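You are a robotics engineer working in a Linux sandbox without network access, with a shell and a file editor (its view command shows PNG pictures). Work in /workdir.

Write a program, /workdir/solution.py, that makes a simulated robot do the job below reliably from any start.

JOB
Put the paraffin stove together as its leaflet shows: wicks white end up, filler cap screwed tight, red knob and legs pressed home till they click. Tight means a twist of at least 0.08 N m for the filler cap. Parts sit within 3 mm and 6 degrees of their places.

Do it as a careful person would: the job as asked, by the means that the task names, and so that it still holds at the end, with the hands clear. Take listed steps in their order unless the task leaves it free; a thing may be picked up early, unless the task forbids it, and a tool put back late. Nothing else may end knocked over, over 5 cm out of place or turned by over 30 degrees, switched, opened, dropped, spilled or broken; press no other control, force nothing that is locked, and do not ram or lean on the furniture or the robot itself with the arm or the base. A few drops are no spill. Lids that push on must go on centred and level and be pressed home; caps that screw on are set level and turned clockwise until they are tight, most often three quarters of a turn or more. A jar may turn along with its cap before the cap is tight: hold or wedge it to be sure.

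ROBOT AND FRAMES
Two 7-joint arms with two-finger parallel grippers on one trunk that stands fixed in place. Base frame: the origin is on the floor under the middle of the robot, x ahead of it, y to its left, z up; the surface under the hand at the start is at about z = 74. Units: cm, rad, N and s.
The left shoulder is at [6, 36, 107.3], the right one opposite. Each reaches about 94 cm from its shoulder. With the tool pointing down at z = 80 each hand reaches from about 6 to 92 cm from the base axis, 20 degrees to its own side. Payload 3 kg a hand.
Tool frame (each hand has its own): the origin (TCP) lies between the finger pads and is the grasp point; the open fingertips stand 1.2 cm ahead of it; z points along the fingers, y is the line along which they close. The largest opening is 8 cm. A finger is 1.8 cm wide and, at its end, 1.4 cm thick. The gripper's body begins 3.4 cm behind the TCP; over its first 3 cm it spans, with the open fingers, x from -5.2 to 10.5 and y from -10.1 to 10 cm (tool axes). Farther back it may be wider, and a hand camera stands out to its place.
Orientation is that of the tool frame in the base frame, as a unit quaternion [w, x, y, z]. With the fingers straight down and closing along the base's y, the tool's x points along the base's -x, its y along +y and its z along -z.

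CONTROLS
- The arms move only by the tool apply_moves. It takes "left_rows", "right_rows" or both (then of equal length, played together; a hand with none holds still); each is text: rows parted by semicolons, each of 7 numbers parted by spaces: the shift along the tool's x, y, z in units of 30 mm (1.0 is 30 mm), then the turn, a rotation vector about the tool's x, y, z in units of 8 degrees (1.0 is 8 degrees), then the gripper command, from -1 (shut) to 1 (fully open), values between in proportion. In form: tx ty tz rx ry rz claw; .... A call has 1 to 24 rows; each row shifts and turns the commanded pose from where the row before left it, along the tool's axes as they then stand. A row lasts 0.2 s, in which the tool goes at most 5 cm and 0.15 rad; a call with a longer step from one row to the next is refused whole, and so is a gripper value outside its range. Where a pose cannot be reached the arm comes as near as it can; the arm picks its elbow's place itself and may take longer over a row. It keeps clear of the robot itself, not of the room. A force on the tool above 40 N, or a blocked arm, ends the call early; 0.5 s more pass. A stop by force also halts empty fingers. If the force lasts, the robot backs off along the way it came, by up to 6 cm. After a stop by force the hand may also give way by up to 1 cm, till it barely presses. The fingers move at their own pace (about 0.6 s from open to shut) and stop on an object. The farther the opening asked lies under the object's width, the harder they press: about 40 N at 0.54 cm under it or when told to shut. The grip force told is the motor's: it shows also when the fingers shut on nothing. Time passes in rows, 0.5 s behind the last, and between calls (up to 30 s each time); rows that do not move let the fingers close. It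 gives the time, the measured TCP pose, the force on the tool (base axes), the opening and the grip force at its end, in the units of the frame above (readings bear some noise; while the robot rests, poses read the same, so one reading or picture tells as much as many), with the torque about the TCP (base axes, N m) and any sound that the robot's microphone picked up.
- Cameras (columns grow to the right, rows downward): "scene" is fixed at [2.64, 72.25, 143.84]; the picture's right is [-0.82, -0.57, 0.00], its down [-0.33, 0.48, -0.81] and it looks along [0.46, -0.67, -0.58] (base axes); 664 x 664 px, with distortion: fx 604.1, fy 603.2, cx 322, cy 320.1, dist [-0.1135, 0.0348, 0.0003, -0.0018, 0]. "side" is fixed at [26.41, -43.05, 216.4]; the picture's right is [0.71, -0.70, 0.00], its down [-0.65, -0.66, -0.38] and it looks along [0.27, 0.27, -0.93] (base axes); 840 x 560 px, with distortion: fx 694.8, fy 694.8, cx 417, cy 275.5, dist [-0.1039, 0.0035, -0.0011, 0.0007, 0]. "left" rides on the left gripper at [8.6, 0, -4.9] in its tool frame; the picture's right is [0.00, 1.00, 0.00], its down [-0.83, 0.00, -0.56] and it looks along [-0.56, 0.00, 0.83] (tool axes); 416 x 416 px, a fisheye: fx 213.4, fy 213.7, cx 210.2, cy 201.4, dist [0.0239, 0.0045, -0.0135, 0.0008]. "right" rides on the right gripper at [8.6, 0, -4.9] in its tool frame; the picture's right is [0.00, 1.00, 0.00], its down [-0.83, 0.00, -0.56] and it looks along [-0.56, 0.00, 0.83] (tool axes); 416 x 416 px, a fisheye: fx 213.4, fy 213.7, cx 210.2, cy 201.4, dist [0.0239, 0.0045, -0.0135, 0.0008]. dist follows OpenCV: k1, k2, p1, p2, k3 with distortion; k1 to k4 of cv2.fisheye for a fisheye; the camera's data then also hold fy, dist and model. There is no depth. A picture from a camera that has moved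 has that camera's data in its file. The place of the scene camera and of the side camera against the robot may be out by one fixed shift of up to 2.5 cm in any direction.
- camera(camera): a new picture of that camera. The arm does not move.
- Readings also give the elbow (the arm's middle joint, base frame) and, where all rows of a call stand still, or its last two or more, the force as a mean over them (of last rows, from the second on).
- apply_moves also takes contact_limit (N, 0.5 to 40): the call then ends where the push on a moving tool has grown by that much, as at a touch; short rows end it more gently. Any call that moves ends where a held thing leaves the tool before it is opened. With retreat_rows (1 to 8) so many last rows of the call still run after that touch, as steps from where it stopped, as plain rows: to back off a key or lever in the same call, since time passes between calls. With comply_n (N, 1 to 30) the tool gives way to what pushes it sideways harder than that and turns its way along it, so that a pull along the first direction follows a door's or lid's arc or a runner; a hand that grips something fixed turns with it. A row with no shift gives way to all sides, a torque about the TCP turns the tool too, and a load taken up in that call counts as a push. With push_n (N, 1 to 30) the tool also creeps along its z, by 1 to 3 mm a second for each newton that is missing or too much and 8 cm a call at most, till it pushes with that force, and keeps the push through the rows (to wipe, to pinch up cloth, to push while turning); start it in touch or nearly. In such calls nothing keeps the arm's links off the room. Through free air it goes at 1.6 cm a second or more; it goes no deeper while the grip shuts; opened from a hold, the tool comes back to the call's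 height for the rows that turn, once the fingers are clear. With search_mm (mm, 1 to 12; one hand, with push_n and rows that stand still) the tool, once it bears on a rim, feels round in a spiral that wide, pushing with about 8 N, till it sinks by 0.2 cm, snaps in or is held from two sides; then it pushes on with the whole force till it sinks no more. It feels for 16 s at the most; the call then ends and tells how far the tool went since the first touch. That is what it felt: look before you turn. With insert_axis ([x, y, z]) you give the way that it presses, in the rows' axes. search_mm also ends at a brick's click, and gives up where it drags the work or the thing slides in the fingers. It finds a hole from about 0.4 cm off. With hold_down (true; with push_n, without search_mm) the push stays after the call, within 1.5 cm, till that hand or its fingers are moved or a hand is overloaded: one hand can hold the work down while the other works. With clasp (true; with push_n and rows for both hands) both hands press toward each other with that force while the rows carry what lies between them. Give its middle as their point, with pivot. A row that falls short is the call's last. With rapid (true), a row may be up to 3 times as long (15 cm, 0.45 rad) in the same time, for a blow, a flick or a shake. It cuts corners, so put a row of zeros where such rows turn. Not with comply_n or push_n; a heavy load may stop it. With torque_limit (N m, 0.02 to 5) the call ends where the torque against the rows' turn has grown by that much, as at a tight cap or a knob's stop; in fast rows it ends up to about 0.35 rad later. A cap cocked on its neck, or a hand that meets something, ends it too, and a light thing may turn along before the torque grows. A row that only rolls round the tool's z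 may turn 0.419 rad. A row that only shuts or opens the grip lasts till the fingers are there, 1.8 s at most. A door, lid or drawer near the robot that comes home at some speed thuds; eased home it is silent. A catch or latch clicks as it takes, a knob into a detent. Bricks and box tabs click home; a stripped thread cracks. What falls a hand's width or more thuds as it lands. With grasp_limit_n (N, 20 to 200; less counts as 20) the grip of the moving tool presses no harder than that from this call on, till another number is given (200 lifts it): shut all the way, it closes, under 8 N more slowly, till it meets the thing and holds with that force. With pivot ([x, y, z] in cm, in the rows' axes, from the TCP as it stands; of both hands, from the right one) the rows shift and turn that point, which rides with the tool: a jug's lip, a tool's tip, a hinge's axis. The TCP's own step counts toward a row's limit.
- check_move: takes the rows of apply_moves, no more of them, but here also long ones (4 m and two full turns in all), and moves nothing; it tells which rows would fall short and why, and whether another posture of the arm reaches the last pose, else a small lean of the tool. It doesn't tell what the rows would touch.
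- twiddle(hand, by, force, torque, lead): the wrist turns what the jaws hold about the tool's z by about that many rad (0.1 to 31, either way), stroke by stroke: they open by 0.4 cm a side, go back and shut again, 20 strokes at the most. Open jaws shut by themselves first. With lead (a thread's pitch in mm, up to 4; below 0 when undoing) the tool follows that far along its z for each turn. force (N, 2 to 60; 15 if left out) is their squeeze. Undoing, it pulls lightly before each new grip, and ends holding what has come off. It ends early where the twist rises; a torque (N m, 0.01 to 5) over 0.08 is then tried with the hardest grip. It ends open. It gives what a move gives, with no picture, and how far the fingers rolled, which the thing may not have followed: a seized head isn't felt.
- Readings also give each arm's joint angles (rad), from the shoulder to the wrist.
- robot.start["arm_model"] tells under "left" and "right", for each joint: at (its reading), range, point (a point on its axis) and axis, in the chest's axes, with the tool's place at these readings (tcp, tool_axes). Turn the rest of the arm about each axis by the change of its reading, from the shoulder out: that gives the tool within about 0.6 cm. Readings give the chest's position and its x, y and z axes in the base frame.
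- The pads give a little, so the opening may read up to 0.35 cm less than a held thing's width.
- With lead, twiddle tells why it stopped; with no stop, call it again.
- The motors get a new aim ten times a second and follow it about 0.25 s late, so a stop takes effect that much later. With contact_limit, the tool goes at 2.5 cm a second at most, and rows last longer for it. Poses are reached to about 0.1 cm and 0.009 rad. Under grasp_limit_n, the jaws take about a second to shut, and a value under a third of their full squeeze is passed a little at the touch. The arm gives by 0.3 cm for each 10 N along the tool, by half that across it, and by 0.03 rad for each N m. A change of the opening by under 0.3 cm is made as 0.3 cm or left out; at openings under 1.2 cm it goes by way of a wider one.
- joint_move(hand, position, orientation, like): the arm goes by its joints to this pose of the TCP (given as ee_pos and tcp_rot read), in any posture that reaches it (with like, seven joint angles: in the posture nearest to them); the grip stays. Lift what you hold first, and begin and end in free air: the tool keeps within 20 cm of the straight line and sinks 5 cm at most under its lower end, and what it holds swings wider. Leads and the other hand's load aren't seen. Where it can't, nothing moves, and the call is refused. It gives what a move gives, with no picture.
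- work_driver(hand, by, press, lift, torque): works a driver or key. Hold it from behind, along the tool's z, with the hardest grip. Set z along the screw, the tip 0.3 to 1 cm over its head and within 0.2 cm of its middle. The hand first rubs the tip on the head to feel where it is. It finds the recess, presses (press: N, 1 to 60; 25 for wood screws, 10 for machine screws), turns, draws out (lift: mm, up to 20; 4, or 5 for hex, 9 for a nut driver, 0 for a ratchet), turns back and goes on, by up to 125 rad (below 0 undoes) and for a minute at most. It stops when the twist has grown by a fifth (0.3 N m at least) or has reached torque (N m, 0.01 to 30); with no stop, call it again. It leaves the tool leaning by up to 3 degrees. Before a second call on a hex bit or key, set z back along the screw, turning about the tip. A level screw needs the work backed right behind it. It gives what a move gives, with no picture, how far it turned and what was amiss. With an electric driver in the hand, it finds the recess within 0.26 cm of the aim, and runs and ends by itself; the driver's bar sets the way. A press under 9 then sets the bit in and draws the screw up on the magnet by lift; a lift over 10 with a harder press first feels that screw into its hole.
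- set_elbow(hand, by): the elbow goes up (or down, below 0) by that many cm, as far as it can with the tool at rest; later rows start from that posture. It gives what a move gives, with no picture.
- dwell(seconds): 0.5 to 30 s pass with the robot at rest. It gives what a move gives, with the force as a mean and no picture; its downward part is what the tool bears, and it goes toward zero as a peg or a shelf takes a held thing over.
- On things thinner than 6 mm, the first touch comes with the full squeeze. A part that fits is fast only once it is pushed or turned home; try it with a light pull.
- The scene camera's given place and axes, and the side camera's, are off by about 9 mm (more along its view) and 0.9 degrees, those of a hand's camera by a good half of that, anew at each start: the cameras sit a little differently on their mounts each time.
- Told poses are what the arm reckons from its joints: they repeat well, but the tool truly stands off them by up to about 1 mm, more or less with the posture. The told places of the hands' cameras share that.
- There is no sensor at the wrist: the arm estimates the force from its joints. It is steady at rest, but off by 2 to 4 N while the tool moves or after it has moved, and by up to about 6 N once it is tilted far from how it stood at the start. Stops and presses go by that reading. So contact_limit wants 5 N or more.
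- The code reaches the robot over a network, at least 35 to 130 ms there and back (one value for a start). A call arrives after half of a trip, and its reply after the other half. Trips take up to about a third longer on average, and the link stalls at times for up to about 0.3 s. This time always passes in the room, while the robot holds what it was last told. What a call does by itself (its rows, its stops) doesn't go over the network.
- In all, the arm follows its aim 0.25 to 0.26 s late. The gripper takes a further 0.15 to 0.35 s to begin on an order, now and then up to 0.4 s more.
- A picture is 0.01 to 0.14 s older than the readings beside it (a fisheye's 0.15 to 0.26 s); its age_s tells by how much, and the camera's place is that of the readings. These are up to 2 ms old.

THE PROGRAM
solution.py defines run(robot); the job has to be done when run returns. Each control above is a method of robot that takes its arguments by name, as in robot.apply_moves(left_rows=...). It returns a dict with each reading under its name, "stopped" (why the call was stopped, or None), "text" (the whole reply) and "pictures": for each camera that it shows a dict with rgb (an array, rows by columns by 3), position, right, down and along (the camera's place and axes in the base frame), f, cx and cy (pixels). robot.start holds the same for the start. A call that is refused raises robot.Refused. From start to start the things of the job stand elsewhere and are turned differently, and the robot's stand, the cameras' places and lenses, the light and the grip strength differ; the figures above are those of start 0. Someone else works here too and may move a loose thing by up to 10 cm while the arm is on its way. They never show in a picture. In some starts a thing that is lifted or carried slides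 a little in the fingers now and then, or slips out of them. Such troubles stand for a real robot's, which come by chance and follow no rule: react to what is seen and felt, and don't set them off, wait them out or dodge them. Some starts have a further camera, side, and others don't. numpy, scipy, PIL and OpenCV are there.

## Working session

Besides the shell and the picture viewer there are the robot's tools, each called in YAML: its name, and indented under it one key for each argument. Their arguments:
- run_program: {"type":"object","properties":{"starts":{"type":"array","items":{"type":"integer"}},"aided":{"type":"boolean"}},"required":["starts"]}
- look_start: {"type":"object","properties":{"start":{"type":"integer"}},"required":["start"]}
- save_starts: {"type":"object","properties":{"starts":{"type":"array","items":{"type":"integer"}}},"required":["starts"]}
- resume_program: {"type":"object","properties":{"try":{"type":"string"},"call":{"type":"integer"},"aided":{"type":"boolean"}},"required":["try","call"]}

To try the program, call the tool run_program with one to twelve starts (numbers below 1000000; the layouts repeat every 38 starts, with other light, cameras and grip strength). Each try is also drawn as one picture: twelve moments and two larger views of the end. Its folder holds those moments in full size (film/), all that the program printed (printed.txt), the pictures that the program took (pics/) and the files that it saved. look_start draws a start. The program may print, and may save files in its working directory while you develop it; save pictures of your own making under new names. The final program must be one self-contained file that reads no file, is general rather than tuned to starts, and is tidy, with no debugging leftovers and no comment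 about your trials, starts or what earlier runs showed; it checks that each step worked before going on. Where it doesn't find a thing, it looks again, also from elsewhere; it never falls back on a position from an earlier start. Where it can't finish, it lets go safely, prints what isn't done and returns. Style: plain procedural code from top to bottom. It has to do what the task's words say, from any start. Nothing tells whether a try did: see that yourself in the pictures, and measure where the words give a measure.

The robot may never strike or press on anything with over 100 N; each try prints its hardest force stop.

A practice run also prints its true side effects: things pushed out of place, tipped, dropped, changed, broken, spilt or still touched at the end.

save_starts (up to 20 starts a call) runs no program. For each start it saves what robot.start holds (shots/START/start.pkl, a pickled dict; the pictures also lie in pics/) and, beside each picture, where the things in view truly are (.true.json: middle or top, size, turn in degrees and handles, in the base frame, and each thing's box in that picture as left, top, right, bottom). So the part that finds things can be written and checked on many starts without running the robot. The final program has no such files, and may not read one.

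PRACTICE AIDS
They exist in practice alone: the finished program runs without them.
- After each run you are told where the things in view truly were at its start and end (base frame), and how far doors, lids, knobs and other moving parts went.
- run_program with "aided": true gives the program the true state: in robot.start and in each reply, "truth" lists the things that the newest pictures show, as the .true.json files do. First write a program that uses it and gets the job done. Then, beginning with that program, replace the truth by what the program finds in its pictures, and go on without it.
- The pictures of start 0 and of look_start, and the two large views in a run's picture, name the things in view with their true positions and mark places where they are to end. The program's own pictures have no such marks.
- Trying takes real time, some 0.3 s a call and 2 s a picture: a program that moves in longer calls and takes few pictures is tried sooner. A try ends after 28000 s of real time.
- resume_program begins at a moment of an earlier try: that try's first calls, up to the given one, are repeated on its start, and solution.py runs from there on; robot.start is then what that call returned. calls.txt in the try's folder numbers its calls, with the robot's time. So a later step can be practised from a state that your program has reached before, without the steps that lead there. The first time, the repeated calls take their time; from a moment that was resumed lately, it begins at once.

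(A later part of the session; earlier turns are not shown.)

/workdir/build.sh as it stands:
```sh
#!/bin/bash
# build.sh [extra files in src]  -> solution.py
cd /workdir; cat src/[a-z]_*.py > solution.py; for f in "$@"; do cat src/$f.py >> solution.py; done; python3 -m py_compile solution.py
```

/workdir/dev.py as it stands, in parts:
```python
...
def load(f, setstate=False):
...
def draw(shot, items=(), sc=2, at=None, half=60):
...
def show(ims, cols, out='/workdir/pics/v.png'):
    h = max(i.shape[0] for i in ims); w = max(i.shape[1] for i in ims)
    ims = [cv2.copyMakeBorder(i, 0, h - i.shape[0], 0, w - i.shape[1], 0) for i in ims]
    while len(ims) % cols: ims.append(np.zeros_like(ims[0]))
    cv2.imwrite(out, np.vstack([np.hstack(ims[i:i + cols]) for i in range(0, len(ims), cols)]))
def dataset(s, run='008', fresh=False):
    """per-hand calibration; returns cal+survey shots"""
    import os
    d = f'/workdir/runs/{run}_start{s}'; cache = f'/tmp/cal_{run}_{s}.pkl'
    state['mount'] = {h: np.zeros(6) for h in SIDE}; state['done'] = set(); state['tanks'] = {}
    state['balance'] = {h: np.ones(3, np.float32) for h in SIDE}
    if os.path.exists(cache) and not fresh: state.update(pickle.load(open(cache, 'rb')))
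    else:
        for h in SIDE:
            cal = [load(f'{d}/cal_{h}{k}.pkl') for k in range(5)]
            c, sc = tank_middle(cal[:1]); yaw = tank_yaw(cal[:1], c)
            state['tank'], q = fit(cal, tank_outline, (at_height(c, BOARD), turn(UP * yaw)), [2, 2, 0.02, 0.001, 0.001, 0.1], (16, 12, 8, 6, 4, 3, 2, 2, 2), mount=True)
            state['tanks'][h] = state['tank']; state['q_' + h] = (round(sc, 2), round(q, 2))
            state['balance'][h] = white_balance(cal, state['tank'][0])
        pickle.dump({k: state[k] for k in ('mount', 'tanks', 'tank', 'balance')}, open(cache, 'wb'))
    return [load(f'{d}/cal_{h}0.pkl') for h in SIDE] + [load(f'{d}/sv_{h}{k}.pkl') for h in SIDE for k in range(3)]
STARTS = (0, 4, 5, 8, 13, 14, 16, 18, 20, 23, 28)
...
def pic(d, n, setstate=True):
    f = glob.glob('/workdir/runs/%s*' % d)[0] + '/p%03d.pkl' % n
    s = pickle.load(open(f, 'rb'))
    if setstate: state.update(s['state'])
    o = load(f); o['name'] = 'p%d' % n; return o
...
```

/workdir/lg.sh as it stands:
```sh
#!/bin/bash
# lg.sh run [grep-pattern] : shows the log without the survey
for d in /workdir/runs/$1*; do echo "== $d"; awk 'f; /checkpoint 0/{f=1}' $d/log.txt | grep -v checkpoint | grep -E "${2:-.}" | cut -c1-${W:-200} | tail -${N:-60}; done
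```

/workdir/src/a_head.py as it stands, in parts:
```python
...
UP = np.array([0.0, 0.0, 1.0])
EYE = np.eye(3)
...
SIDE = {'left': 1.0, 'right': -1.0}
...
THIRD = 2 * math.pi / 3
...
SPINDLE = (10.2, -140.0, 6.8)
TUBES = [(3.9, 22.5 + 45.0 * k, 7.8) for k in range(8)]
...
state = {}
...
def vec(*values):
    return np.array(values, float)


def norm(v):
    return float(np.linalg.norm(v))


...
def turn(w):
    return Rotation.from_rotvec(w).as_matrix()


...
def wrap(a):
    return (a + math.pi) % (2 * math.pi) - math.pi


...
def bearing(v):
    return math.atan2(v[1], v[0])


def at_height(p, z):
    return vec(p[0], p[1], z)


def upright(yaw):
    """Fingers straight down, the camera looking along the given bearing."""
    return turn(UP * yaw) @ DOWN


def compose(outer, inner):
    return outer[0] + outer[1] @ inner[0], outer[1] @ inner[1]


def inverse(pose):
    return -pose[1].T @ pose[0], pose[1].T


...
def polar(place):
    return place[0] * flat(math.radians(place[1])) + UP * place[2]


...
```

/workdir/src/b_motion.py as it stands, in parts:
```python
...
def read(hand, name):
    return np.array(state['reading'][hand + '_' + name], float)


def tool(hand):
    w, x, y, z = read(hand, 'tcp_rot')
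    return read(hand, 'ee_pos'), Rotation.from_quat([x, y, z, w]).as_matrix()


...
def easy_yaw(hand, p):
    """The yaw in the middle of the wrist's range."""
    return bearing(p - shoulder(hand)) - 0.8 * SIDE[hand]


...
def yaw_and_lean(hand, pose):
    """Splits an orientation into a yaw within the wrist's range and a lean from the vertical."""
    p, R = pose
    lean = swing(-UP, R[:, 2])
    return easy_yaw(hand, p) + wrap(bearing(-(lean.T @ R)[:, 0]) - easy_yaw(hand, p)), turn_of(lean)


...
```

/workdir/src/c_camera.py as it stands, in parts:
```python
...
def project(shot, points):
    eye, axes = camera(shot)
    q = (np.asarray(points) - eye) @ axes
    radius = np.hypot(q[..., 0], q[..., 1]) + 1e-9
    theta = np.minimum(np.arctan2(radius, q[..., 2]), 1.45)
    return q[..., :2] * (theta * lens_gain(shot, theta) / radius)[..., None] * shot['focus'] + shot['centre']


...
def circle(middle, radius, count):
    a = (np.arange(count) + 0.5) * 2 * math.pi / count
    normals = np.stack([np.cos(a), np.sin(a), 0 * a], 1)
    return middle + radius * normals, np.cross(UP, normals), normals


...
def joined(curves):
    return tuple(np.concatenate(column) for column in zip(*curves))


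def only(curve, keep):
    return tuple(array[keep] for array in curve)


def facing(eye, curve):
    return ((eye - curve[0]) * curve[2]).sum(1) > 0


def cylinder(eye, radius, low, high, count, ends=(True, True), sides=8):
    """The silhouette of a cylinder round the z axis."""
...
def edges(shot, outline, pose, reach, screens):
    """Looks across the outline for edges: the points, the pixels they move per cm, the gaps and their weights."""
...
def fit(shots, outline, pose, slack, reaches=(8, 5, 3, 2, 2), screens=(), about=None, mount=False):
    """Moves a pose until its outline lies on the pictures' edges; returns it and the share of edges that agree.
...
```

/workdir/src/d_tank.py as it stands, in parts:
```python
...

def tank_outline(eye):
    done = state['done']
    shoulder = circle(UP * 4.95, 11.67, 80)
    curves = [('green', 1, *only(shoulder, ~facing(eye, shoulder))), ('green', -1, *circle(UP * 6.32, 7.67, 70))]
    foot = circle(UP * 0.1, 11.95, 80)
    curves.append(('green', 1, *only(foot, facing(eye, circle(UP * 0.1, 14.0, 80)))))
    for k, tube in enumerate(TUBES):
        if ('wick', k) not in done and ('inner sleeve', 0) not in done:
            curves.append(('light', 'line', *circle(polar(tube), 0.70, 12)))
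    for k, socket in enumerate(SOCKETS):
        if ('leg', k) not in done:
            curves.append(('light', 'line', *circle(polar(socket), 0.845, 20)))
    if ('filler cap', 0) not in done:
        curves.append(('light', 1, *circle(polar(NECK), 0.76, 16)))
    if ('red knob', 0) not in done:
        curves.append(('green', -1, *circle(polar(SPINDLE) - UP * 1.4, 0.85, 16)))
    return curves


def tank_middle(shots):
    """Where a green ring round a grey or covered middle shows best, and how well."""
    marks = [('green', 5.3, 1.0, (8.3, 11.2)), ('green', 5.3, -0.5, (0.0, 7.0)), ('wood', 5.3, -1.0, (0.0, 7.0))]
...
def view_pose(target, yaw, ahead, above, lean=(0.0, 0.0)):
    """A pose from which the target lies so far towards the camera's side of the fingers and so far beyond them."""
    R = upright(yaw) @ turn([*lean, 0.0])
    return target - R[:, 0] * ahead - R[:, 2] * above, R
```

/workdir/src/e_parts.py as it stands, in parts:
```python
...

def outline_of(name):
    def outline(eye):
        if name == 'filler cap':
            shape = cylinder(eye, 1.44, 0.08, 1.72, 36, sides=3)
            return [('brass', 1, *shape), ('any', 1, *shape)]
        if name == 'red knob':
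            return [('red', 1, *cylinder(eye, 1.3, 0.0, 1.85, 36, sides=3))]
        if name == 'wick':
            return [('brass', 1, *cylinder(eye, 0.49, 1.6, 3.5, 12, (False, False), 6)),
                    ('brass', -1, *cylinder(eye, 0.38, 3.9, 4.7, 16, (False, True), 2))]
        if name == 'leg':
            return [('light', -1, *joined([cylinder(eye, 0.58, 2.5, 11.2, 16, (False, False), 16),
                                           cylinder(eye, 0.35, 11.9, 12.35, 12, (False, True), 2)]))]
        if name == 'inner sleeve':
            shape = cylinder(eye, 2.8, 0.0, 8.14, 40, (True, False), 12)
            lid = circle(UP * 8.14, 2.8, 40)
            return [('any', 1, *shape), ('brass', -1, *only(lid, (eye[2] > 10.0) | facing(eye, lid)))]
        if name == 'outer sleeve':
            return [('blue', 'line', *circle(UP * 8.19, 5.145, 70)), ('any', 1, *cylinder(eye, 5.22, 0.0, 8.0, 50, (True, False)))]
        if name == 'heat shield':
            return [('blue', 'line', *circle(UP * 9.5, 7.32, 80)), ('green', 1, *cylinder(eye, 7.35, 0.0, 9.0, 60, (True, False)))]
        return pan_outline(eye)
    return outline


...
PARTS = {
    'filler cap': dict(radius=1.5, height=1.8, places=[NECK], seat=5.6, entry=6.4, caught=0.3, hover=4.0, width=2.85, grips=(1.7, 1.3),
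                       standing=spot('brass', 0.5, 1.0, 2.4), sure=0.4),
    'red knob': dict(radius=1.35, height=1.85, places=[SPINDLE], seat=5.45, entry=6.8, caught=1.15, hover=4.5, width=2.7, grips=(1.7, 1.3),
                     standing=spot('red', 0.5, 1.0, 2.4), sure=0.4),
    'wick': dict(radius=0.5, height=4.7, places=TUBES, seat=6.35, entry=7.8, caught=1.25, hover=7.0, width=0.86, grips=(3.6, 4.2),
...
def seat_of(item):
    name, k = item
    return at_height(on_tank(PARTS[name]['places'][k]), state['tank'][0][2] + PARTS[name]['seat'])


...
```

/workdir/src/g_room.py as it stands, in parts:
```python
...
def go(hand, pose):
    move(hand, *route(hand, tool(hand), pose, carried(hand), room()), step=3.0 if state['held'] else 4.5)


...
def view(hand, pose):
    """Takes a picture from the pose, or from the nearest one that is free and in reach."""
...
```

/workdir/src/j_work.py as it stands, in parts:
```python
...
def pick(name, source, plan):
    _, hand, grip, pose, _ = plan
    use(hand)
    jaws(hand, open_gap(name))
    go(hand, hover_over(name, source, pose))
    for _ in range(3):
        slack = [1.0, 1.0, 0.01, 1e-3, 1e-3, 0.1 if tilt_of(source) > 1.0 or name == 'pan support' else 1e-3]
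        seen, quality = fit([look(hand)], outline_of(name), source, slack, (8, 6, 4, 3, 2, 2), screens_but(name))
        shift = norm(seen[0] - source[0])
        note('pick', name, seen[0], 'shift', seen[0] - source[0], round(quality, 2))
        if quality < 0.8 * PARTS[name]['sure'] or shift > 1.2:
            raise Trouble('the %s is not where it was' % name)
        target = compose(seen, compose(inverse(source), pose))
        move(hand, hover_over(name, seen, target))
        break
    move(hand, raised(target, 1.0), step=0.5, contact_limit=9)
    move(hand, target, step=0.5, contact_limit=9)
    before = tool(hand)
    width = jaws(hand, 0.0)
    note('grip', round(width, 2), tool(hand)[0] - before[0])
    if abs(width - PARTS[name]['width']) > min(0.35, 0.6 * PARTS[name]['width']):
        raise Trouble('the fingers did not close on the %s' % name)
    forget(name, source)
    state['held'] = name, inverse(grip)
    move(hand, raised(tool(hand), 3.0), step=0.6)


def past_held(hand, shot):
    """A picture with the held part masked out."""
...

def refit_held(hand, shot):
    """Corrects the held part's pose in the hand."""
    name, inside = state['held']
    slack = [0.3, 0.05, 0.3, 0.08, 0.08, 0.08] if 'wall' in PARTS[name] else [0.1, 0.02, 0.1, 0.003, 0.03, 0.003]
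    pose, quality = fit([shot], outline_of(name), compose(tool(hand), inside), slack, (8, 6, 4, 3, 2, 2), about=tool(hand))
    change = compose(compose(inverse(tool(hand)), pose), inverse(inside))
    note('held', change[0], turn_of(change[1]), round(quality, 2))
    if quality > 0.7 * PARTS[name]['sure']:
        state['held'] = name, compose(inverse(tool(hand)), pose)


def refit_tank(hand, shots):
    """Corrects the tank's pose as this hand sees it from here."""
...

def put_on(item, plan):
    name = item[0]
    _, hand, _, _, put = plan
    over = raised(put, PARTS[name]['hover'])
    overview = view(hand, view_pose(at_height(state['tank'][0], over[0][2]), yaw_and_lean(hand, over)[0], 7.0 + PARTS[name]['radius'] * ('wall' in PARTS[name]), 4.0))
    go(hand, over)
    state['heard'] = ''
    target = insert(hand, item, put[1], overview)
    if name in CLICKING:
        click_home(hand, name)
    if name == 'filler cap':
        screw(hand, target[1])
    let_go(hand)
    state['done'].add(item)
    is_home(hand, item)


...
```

View /workdir/pics/v.png

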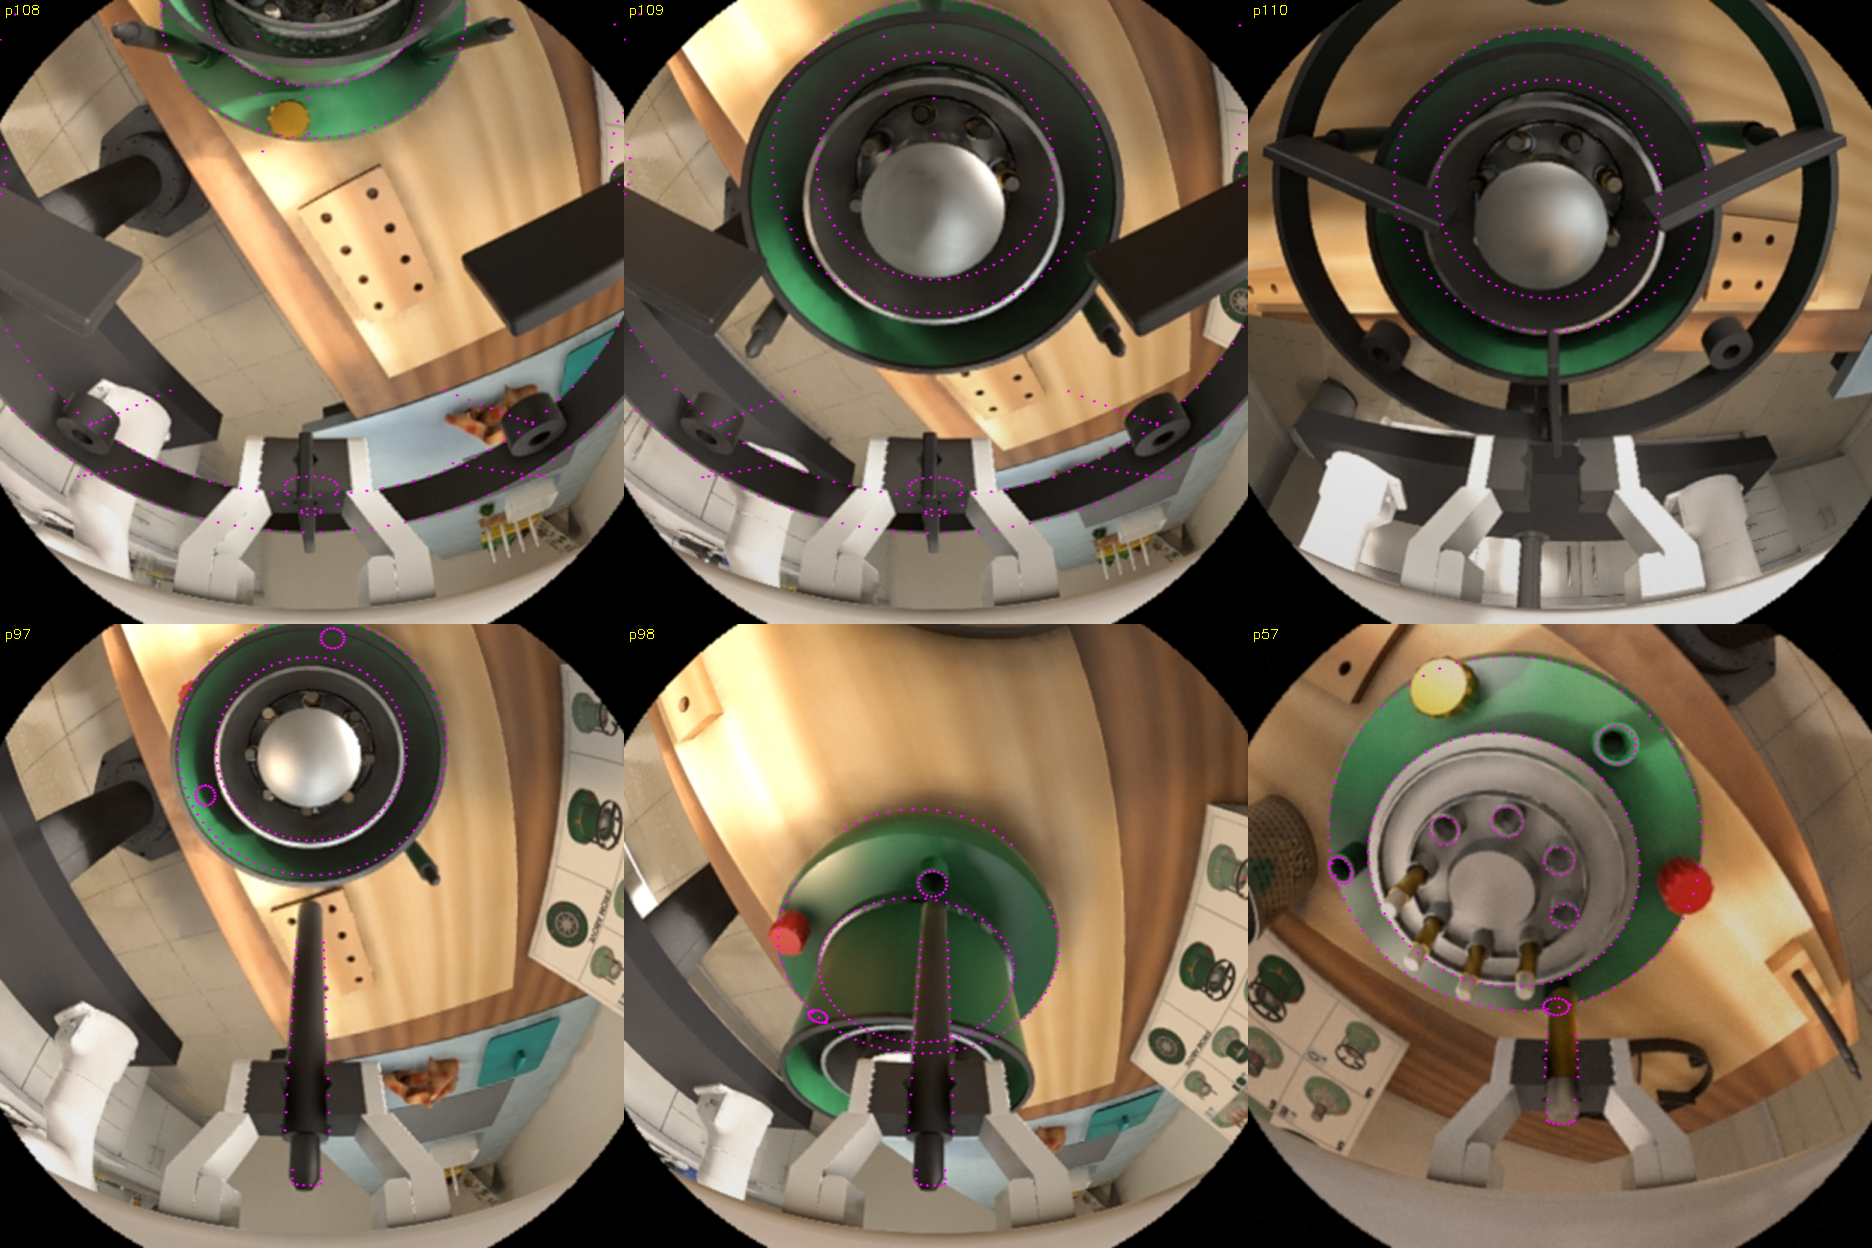

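```bash
cd /workdir && cat > t3.py <<'E'
from dev import *
# support function of the tank's profile: for a silhouette with normal angle phi, h(phi)= r cos + z sin
rows=[]
def probe(eye):
    n=circle(0*UP,1.0,90)[2]; out=[]
    P=[];N=[];T=[]
    for k in n:
        for zc in (4.2,1.0):
            c=11.0*k+UP*zc; a,b=(eye-c)@k,(eye-c)[2]
            phi=math.atan2(b,a)-math.acos(1.0/math.hypot(a,b))
            if (phi>=0)==(zc>2): m=math.cos(phi)*k+math.sin(phi)*UP; P.append(c+m);N.append(m);T.append(np.cross(UP,k)); break
    return [('green',1,np.array(P),np.array(T),np.array(N))]
for s in (0,4,5,8,13,14,16,18,20,23,28):
    dataset(s)
    for h in SIDE:
        for f in [f'cal_{h}{k}' for k in range(5)]+[f'sv_{h}{k}' for k in (0,2)]:
            sh=load(f'/workdir/runs/008_start{s}/{f}.pkl'); tk=state['tanks'][h]
            pts,rates,gaps,w=edges(sh,probe,tk,5,())
            loc=(pts-tk[0])@tk[1]; r=np.hypot(loc[:,0],loc[:,1]); zc=np.where(loc[:,2]>2.5,4.2,1.0)
            phi=np.arctan2(loc[:,2]-zc,r-11.0); d=gaps/np.linalg.norm(rates,axis=1)
            rows+= [(p,x) for p,x,ww in zip(phi,d,w) if ww>0.9]
rows=np.array(rows)
for lo in np.arange(-0.8,1.3,0.1):
    k=(rows[:,0]>=lo)&(rows[:,0]<lo+0.1)
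    if k.sum()>20: print('%.2f %5d %.3f %.3f'%(lo+.05,k.sum(),np.median(rows[k,1]),np.subtract(*np.percentile(rows[k,1],[75,25]))))
E
python3 t3.py
```

```text
-0.55   100 -0.283 0.103
-0.45   229 -0.249 0.093
-0.35   327 -0.187 0.090
-0.25   269 -0.166 0.128
-0.15   193 -0.208 0.168
-0.05   187 -0.176 0.162
0.05   143 -0.077 0.146
0.15   137 -0.094 0.157
0.25   133 -0.108 0.149
0.35   193 -0.087 0.138
0.45  1214 -0.054 0.078
0.55  2070 -0.038 0.062
0.65  1904 -0.013 0.048
0.75  1793 0.006 0.047
0.85   644 0.037 0.057
0.95   385 0.056 0.070
```

```bash
cd /workdir && cat > t2.py <<'E'
from dev import *
ims=[]
for n in (41,45,56,60,64,97,101,94):
    s=pic('019',n)
    P=compose(s['tool'],state['held'][1])
    ims.append(draw(s,[],sc=4,at=P[0]+P[1][:,2]*(2.2 if state['held'][0]=='wick' else 1),half=55))
    for z in (0,0.5,1.0):
        u=(project(s,P[0]+P[1][:,2]*z)-project(s,P[0]+P[1][:,2]*(2.2 if state['held'][0]=='wick' else 1)))*4+220
        cv2.circle(ims[-1],tuple(int(v) for v in u),2,(255,0,255),-1)
show(ims,4)
E
python3 t2.py
```

```text
(no output)
```

View /workdir/pics/v.png

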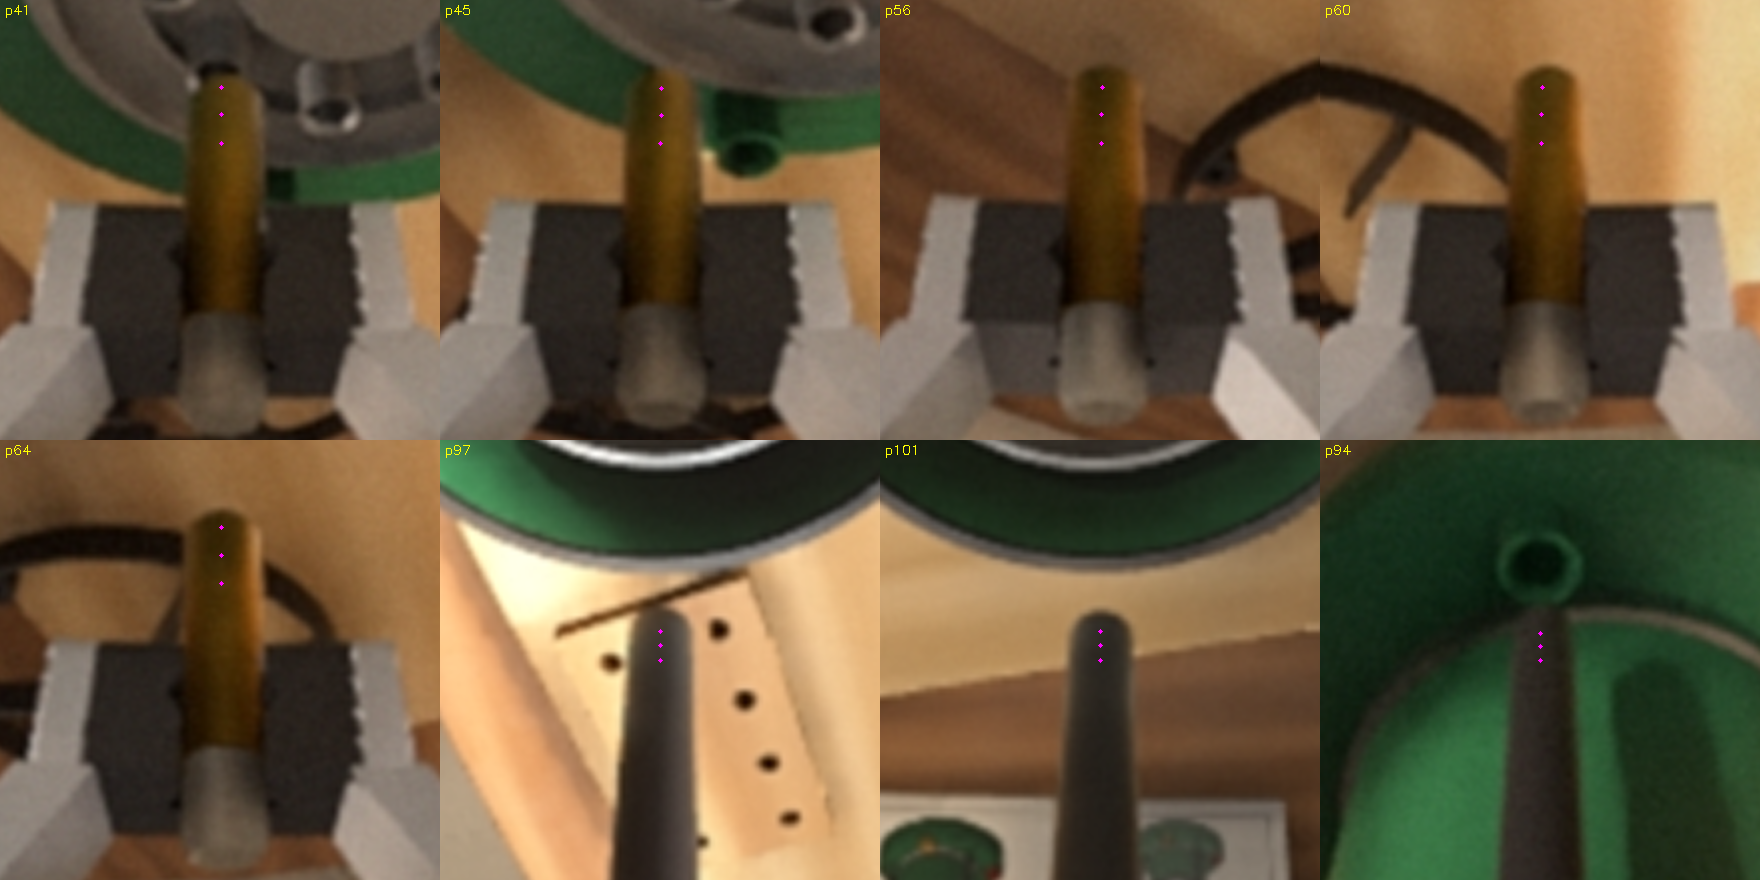

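```bash
cd /workdir && python3 - <<'E'
p='/workdir/src/d_tank.py'; s=open(p).read()
a=s.index("def tank_outline"); b=s.index("    for k, tube in enumerate(TUBES)")
s=s[:a]+'''def tank_silhouette(eye):
    """Where the lines of sight graze the tank's rounded upper or lower edge."""
    middles, tangents, normals = circle(UP * 4.38, 10.85, 90)
    for upper in (True, False):
        out, up = ((eye - middles) * normals).sum(1), eye[2] - middles[:, 2]
        slope = np.arctan2(up, out) - np.arccos(1.0 / np.maximum(np.hypot(out, up), 1.0))
        middles[upper & (slope < 0), 2] = 1.27
    normals = normals * np.cos(slope)[:, None] + UP * np.sin(slope)[:, None]
    return middles + normals, tangents, normals


def tank_outline(eye):
    done = state['done']
    curves = [('green', 1, *tank_silhouette(eye))]
    if ('heat shield', 0) not in done:
        curves.append(('green', -1, *circle(UP * 6.32, 7.67, 70)))
'''+s[b:]
s=s.replace('''        curves.append(('green', -1, *circle(polar(SPINDLE) - UP * 1.4, 0.85, 16)))
''','''        curves.append(('green', -1, *circle(polar(SPINDLE) - UP * 1.4, 0.85, 16)))
    for name, k in done if ('inner sleeve', 0) in done else ():
        if name in ('filler cap', 'red knob', 'leg'):
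            foot = at_height(polar(PARTS[name]['places'][k]), PARTS[name].get('home', PARTS[name]['seat']))
            curves += [(*curve[:2], curve[2] + foot, *curve[3:]) for curve in outline_of(name)(eye - foot)]
''')
open(p,'w').write(s)
p='/workdir/src/e_parts.py'; s=open(p).read()
s=s.replace('''def outline_of(name):
    def outline(eye):''','''def outline_of(name, bare=False):
    """A part's outline; bare adds the lower end, which a rack or a guide would hide."""
    def outline(eye):''')
s=s.replace('''        if name == 'wick':
''','''        if name == 'wick' and bare:
            collar = circle(UP * 3.7, 0.49, 24)
            collar = only((*collar[:2], np.tile(UP, (24, 1))), facing(eye, collar))
            return [('any', 1, *joined([cylinder(eye, 0.4, 0.1, 1.0, 24, (True, False), 1), cylinder(eye, 0.49, 0.8, 3.5, 0)])),
                    ('brass', 1, *collar), ('brass', -1, *cylinder(eye, 0.38, 3.9, 4.7, 16, (False, True), 2))]
        if name == 'wick':
''')
s=s.replace('''            return [('light', -1, *joined([cylinder(eye, 0.58, 2.5, 11.2, 16, (False, False), 16),
                                           cylinder(eye, 0.35, 11.9, 12.35, 12, (False, True), 2)]))]''','''            shaft = cylinder(eye, 0.58, 0.15 if bare else 2.5, 11.2, 24, (bare, False), 16)
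            return [('any' if bare else 'light', -1, *joined([shaft, cylinder(eye, 0.35, 11.9, 12.35, 12, (False, True), 2)]))]''')
s=s.replace("seat=5.6, entry=6.4,","seat=5.6, home=5.25, entry=6.4,")
open(p,'w').write(s)
p='/workdir/src/j_work.py'; s=open(p).read()
s=s.replace("state['held'] = name, inverse(grip)","state['held'] = name, compose(inverse(pose), source)")
s=s.replace("""def refit_held(hand, shot):""","""def refit_held(hand, shots):""")
s=s.replace("""    pose, quality = fit([shot], outline_of(name), compose(tool(hand), inside), slack, (8, 6, 4, 3, 2, 2), about=tool(hand))
    change = compose(compose(inverse(tool(hand)), pose), inverse(inside))
""","""    pose, quality = fit([in_hand(shot) for shot in shots], outline_of(name, True), inside, slack, (8, 6, 4, 3, 2, 2), about=(0 * UP, EYE))
    change = compose(pose, inverse(inside))
""")
s=s.replace("state['held'] = name, compose(inverse(tool(hand)), pose)","state['held'] = name, pose")
s=s.replace('''def refit_held(''','''def in_hand(shot):
    """A picture with its camera's place given in the tool's frame."""
    eye, axes = compose(inverse(shot['tool']), (shot['eye'], shot['axes']))
    return {**shot, 'eye': eye, 'axes': axes}


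def refit_held(''')
s=s.replace("refit_held(hand, shot)\n","refit_held(hand, [shot, overview])\n")
a=s.index("    overview = view(hand, view_pose("); b=s.index("    go(hand, over)")
s=s[:a]+'''    overview = view(hand, overview_pose(hand, item, over))
'''+s[b:]
s=s.replace('''def put_on(''','''def overview_pose(hand, item, over):
    """A second place from which the camera sees the seat past the held part."""
    name = item[0]
    yaw = yaw_and_lean(hand, over)[0]
    if name == 'leg':
        inward = bearing(state['tank'][0] - seat_of(item))
        yaws = [easy_yaw(hand, over[0]) + wrap(inward + by - easy_yaw(hand, over[0])) for by in (-0.6, 0.0, 0.6)]
        yaw = max(yaws, key=lambda other: min(abs(other - yaw), 0.8) - 9.0 * (abs(other - easy_yaw(hand, over[0])) > 2.5))
        return at_height(seat_of(item), over[0][2]), upright(yaw)
    return view_pose(at_height(state['tank'][0], over[0][2]), yaw, 7.0 + PARTS[name]['radius'] * ('wall' in PARTS[name]), 4.0)


def put_on(''')
s=s.replace("    _, hand, grip, pose, _ = plan\n    use","    _, hand, _, pose, _ = plan\n    use")
open(p,'w').write(s)
p='/workdir/src/c_camera.py'; s=open(p).read()
s=s.replace("a = (np.arange(count) + 0.5) * 2 * math.pi / count","a = (np.arange(count) + 0.5) * 2 * math.pi / max(count, 1)")
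open(p,'w').write(s)
E
cat > t4.py <<'E'
from dev import *
import re
log=open(glob.glob('/workdir/runs/019*')[0]+'/log.txt').read()
for n in [int(m) for m in re.findall(r' p(\d+) held',log)]:
    a=pic('019',n-1); b=pic('019',n); h=b['hand']
    print(state['held'][0],end=' ')
    if state['held'][0]=='pan support': state['held']=('pan support',compose(state['held'][1],(0*UP,turn(UP*THIRD/2))))
    refit_held(h,[a,b]); state['tank']=(vec(61.45,-0.53,75.2),state['tank'][1]); print('      ',end=''); refit_tank(h,[past_held(h,a),past_held(h,b)])
E
python3 t4.py
```

```text
filler cap held [ 0.015 -0.013 -0.053] [ 0.    -0.024  0.   ] 0.91
      tank [61.475 -0.525 75.211] shift [0.025 0.005 0.011] -0.0011 0.82
red knob held [-0.009 -0.005  0.102] [ 0.    0.02 -0.  ] 0.53
      tank [61.414 -0.529 75.196] shift [-0.036  0.001 -0.004] -0.0035 0.7
wick held [-0.017  0.009 -0.005] [-0.001 -0.008 -0.   ] 0.77
      tank [61.419 -0.541 75.188] shift [-0.031 -0.011 -0.012] 0.0017 0.74
wick held [0.033 0.    0.058] [ 0.    -0.008  0.   ] 0.73
      tank [61.412 -0.567 75.195] shift [-0.038 -0.037 -0.005] 0.0005 0.78
wick held [0.029 0.005 0.035] [-0.    -0.003 -0.   ] 0.82
      tank [61.406 -0.547 75.192] shift [-0.044 -0.017 -0.008] 0.0002 0.79
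wick held [0.017 0.008 0.038] [-0.    -0.003 -0.   ] 0.69
      tank [61.414 -0.549 75.182] shift [-0.036 -0.019 -0.018] 0.0004 0.79
wick held [0.07  0.007 0.053] [-0.001  0.01   0.   ] 0.93
      tank [61.415 -0.57  75.164] shift [-0.035 -0.04  -0.036] 0.0011 0.8
wick held [0.048 0.008 0.082] [-0.     0.001 -0.   ] 0.84
      tank [61.404 -0.553 75.177] shift [-0.046 -0.023 -0.023] -0.001 0.76
wick held [0.042 0.003 0.015] [-0.     0.002 -0.   ] 0.81
      tank [61.428 -0.568 75.181] shift [-0.022 -0.038 -0.019] -0.0005 0.78
wick held [0.014 0.006 0.015] [-0.     0.004 -0.   ] 0.58
      tank [61.432 -0.547 75.19 ] shift [-0.018 -0.017 -0.01 ] -0.0001 0.79
inner sleeve held [-0.088  0.008 -0.075] [-0.001  0.012  0.   ] 0.49
      tank [61.408 -0.552 75.209] shift [-0.042 -0.022  0.009] 0.0008 0.83
outer sleeve held [ 0.026  0.043 -0.144] [-0.012  0.002  0.021] 0.83
      tank [61.404 -0.564 75.235] shift [-0.046 -0.034  0.035] -0.0014 0.85
heat shield held [ 0.003  0.035 -0.087] [-0.013 -0.011  0.003] 0.74
      tank [61.387 -0.568 75.21 ] shift [-0.063 -0.038  0.01 ] -0.0004 0.84
leg held [0.017 0.02  0.015] [-0.002  0.009  0.   ] 0.84
      tank [61.47  -0.566 75.191] shift [ 0.02  -0.036 -0.009] -0.0003 0.76
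leg held [ 0.019 -0.018  0.013] [ 0.001  0.007 -0.   ] 0.7
      tank [61.39  -0.487 75.209] shift [-0.06   0.043  0.009] 0.0016 0.82
leg held [ 0.002 -0.002 -0.014] [-0.    -0.003 -0.   ] 0.65
      tank [61.42  -0.576 75.221] shift [-0.03  -0.046  0.021] -0.0025 0.76
pan support held [ 0.015 -0.032  0.027] [ 0.001 -0.001  0.005] 0.78
      tank [61.447 -0.576 75.209] shift [-0.003 -0.046  0.009] -0.0013 0.74
```

```bash
cd /workdir && cat > sm.py <<'E'
import sys,glob,re,numpy as np
# anomalies in the logs of a run
def nums(t): return [float(v) for v in re.findall(r'-?\d+\.?\d*(?:e-?\d+)?',t)]
for d in sorted(glob.glob('/workdir/runs/%s*'%sys.argv[1]),key=lambda d:int(d.split('start')[-1])):
    L=open(d+'/log.txt').read().split('\n'); out=[]; cur=''; n=0
    for l in L:
        m=re.match(r'\s*(\d+) (p\d+) (.*)',l)
        if not m: continue
        t,p,b=m.groups(); b=b.strip(); bad=False
        if b.startswith('checkpoint'): n=int(b.split()[1])
        if b.startswith('PLAN'): cur=re.search(r"\('([a-z ]+)'",b).group(1); bad=cur=='rest' or float(re.search(r'lean (\S+)',b).group(1))>.6
        if b.startswith(('TROUBLE','end ','NOTE')) or 'search_mm' in b: bad=True
        if b.startswith('spy over') and 'thought [' in b and '[] thought' not in b:
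            a,c=b.split('thought'); a=nums(a); c=nums(c); e=np.abs(np.array(a[:3])-c[:3]); bad=0.2<e.max()<5 or a[3]>3
        if b.startswith('spy end') and '[] thought' not in b: bad=nums(b.split('thought')[0])[3]>2
        if b.startswith('pick'): v=nums(b.split('shift')[1]); bad=max(map(abs,v[:3]))>.3 or v[3]<.45
        if b.startswith('held'): v=nums(b); bad=max(map(abs,v[:3]))>.25 or max(map(abs,v[3:6]))>.06 or v[6]<.35
        if b.startswith('tank') and 'shift' in b: v=nums(b.split('shift')[1]); bad=max(map(abs,v[:3]))>.2 or v[4]<.5
        if b.startswith('home'): v=nums(b); bad=max(map(abs,v[:2]))>.25 or abs(v[2]+(.4 if cur=='filler cap' else 0))>.25 or v[3]>.05 or v[4]<.35
        if bad: out.append('  %s %s %s: %s'%(t,p,cur[:6],re.sub(r'\s+',' ',b)[:170]))
    print('==',d.split('/')[-1],'done',n); print('\n'.join(out[:int(sys.argv[2]) if len(sys.argv)>2 else 14]))
E
./build.sh dbg
```

```text
(no output)
```

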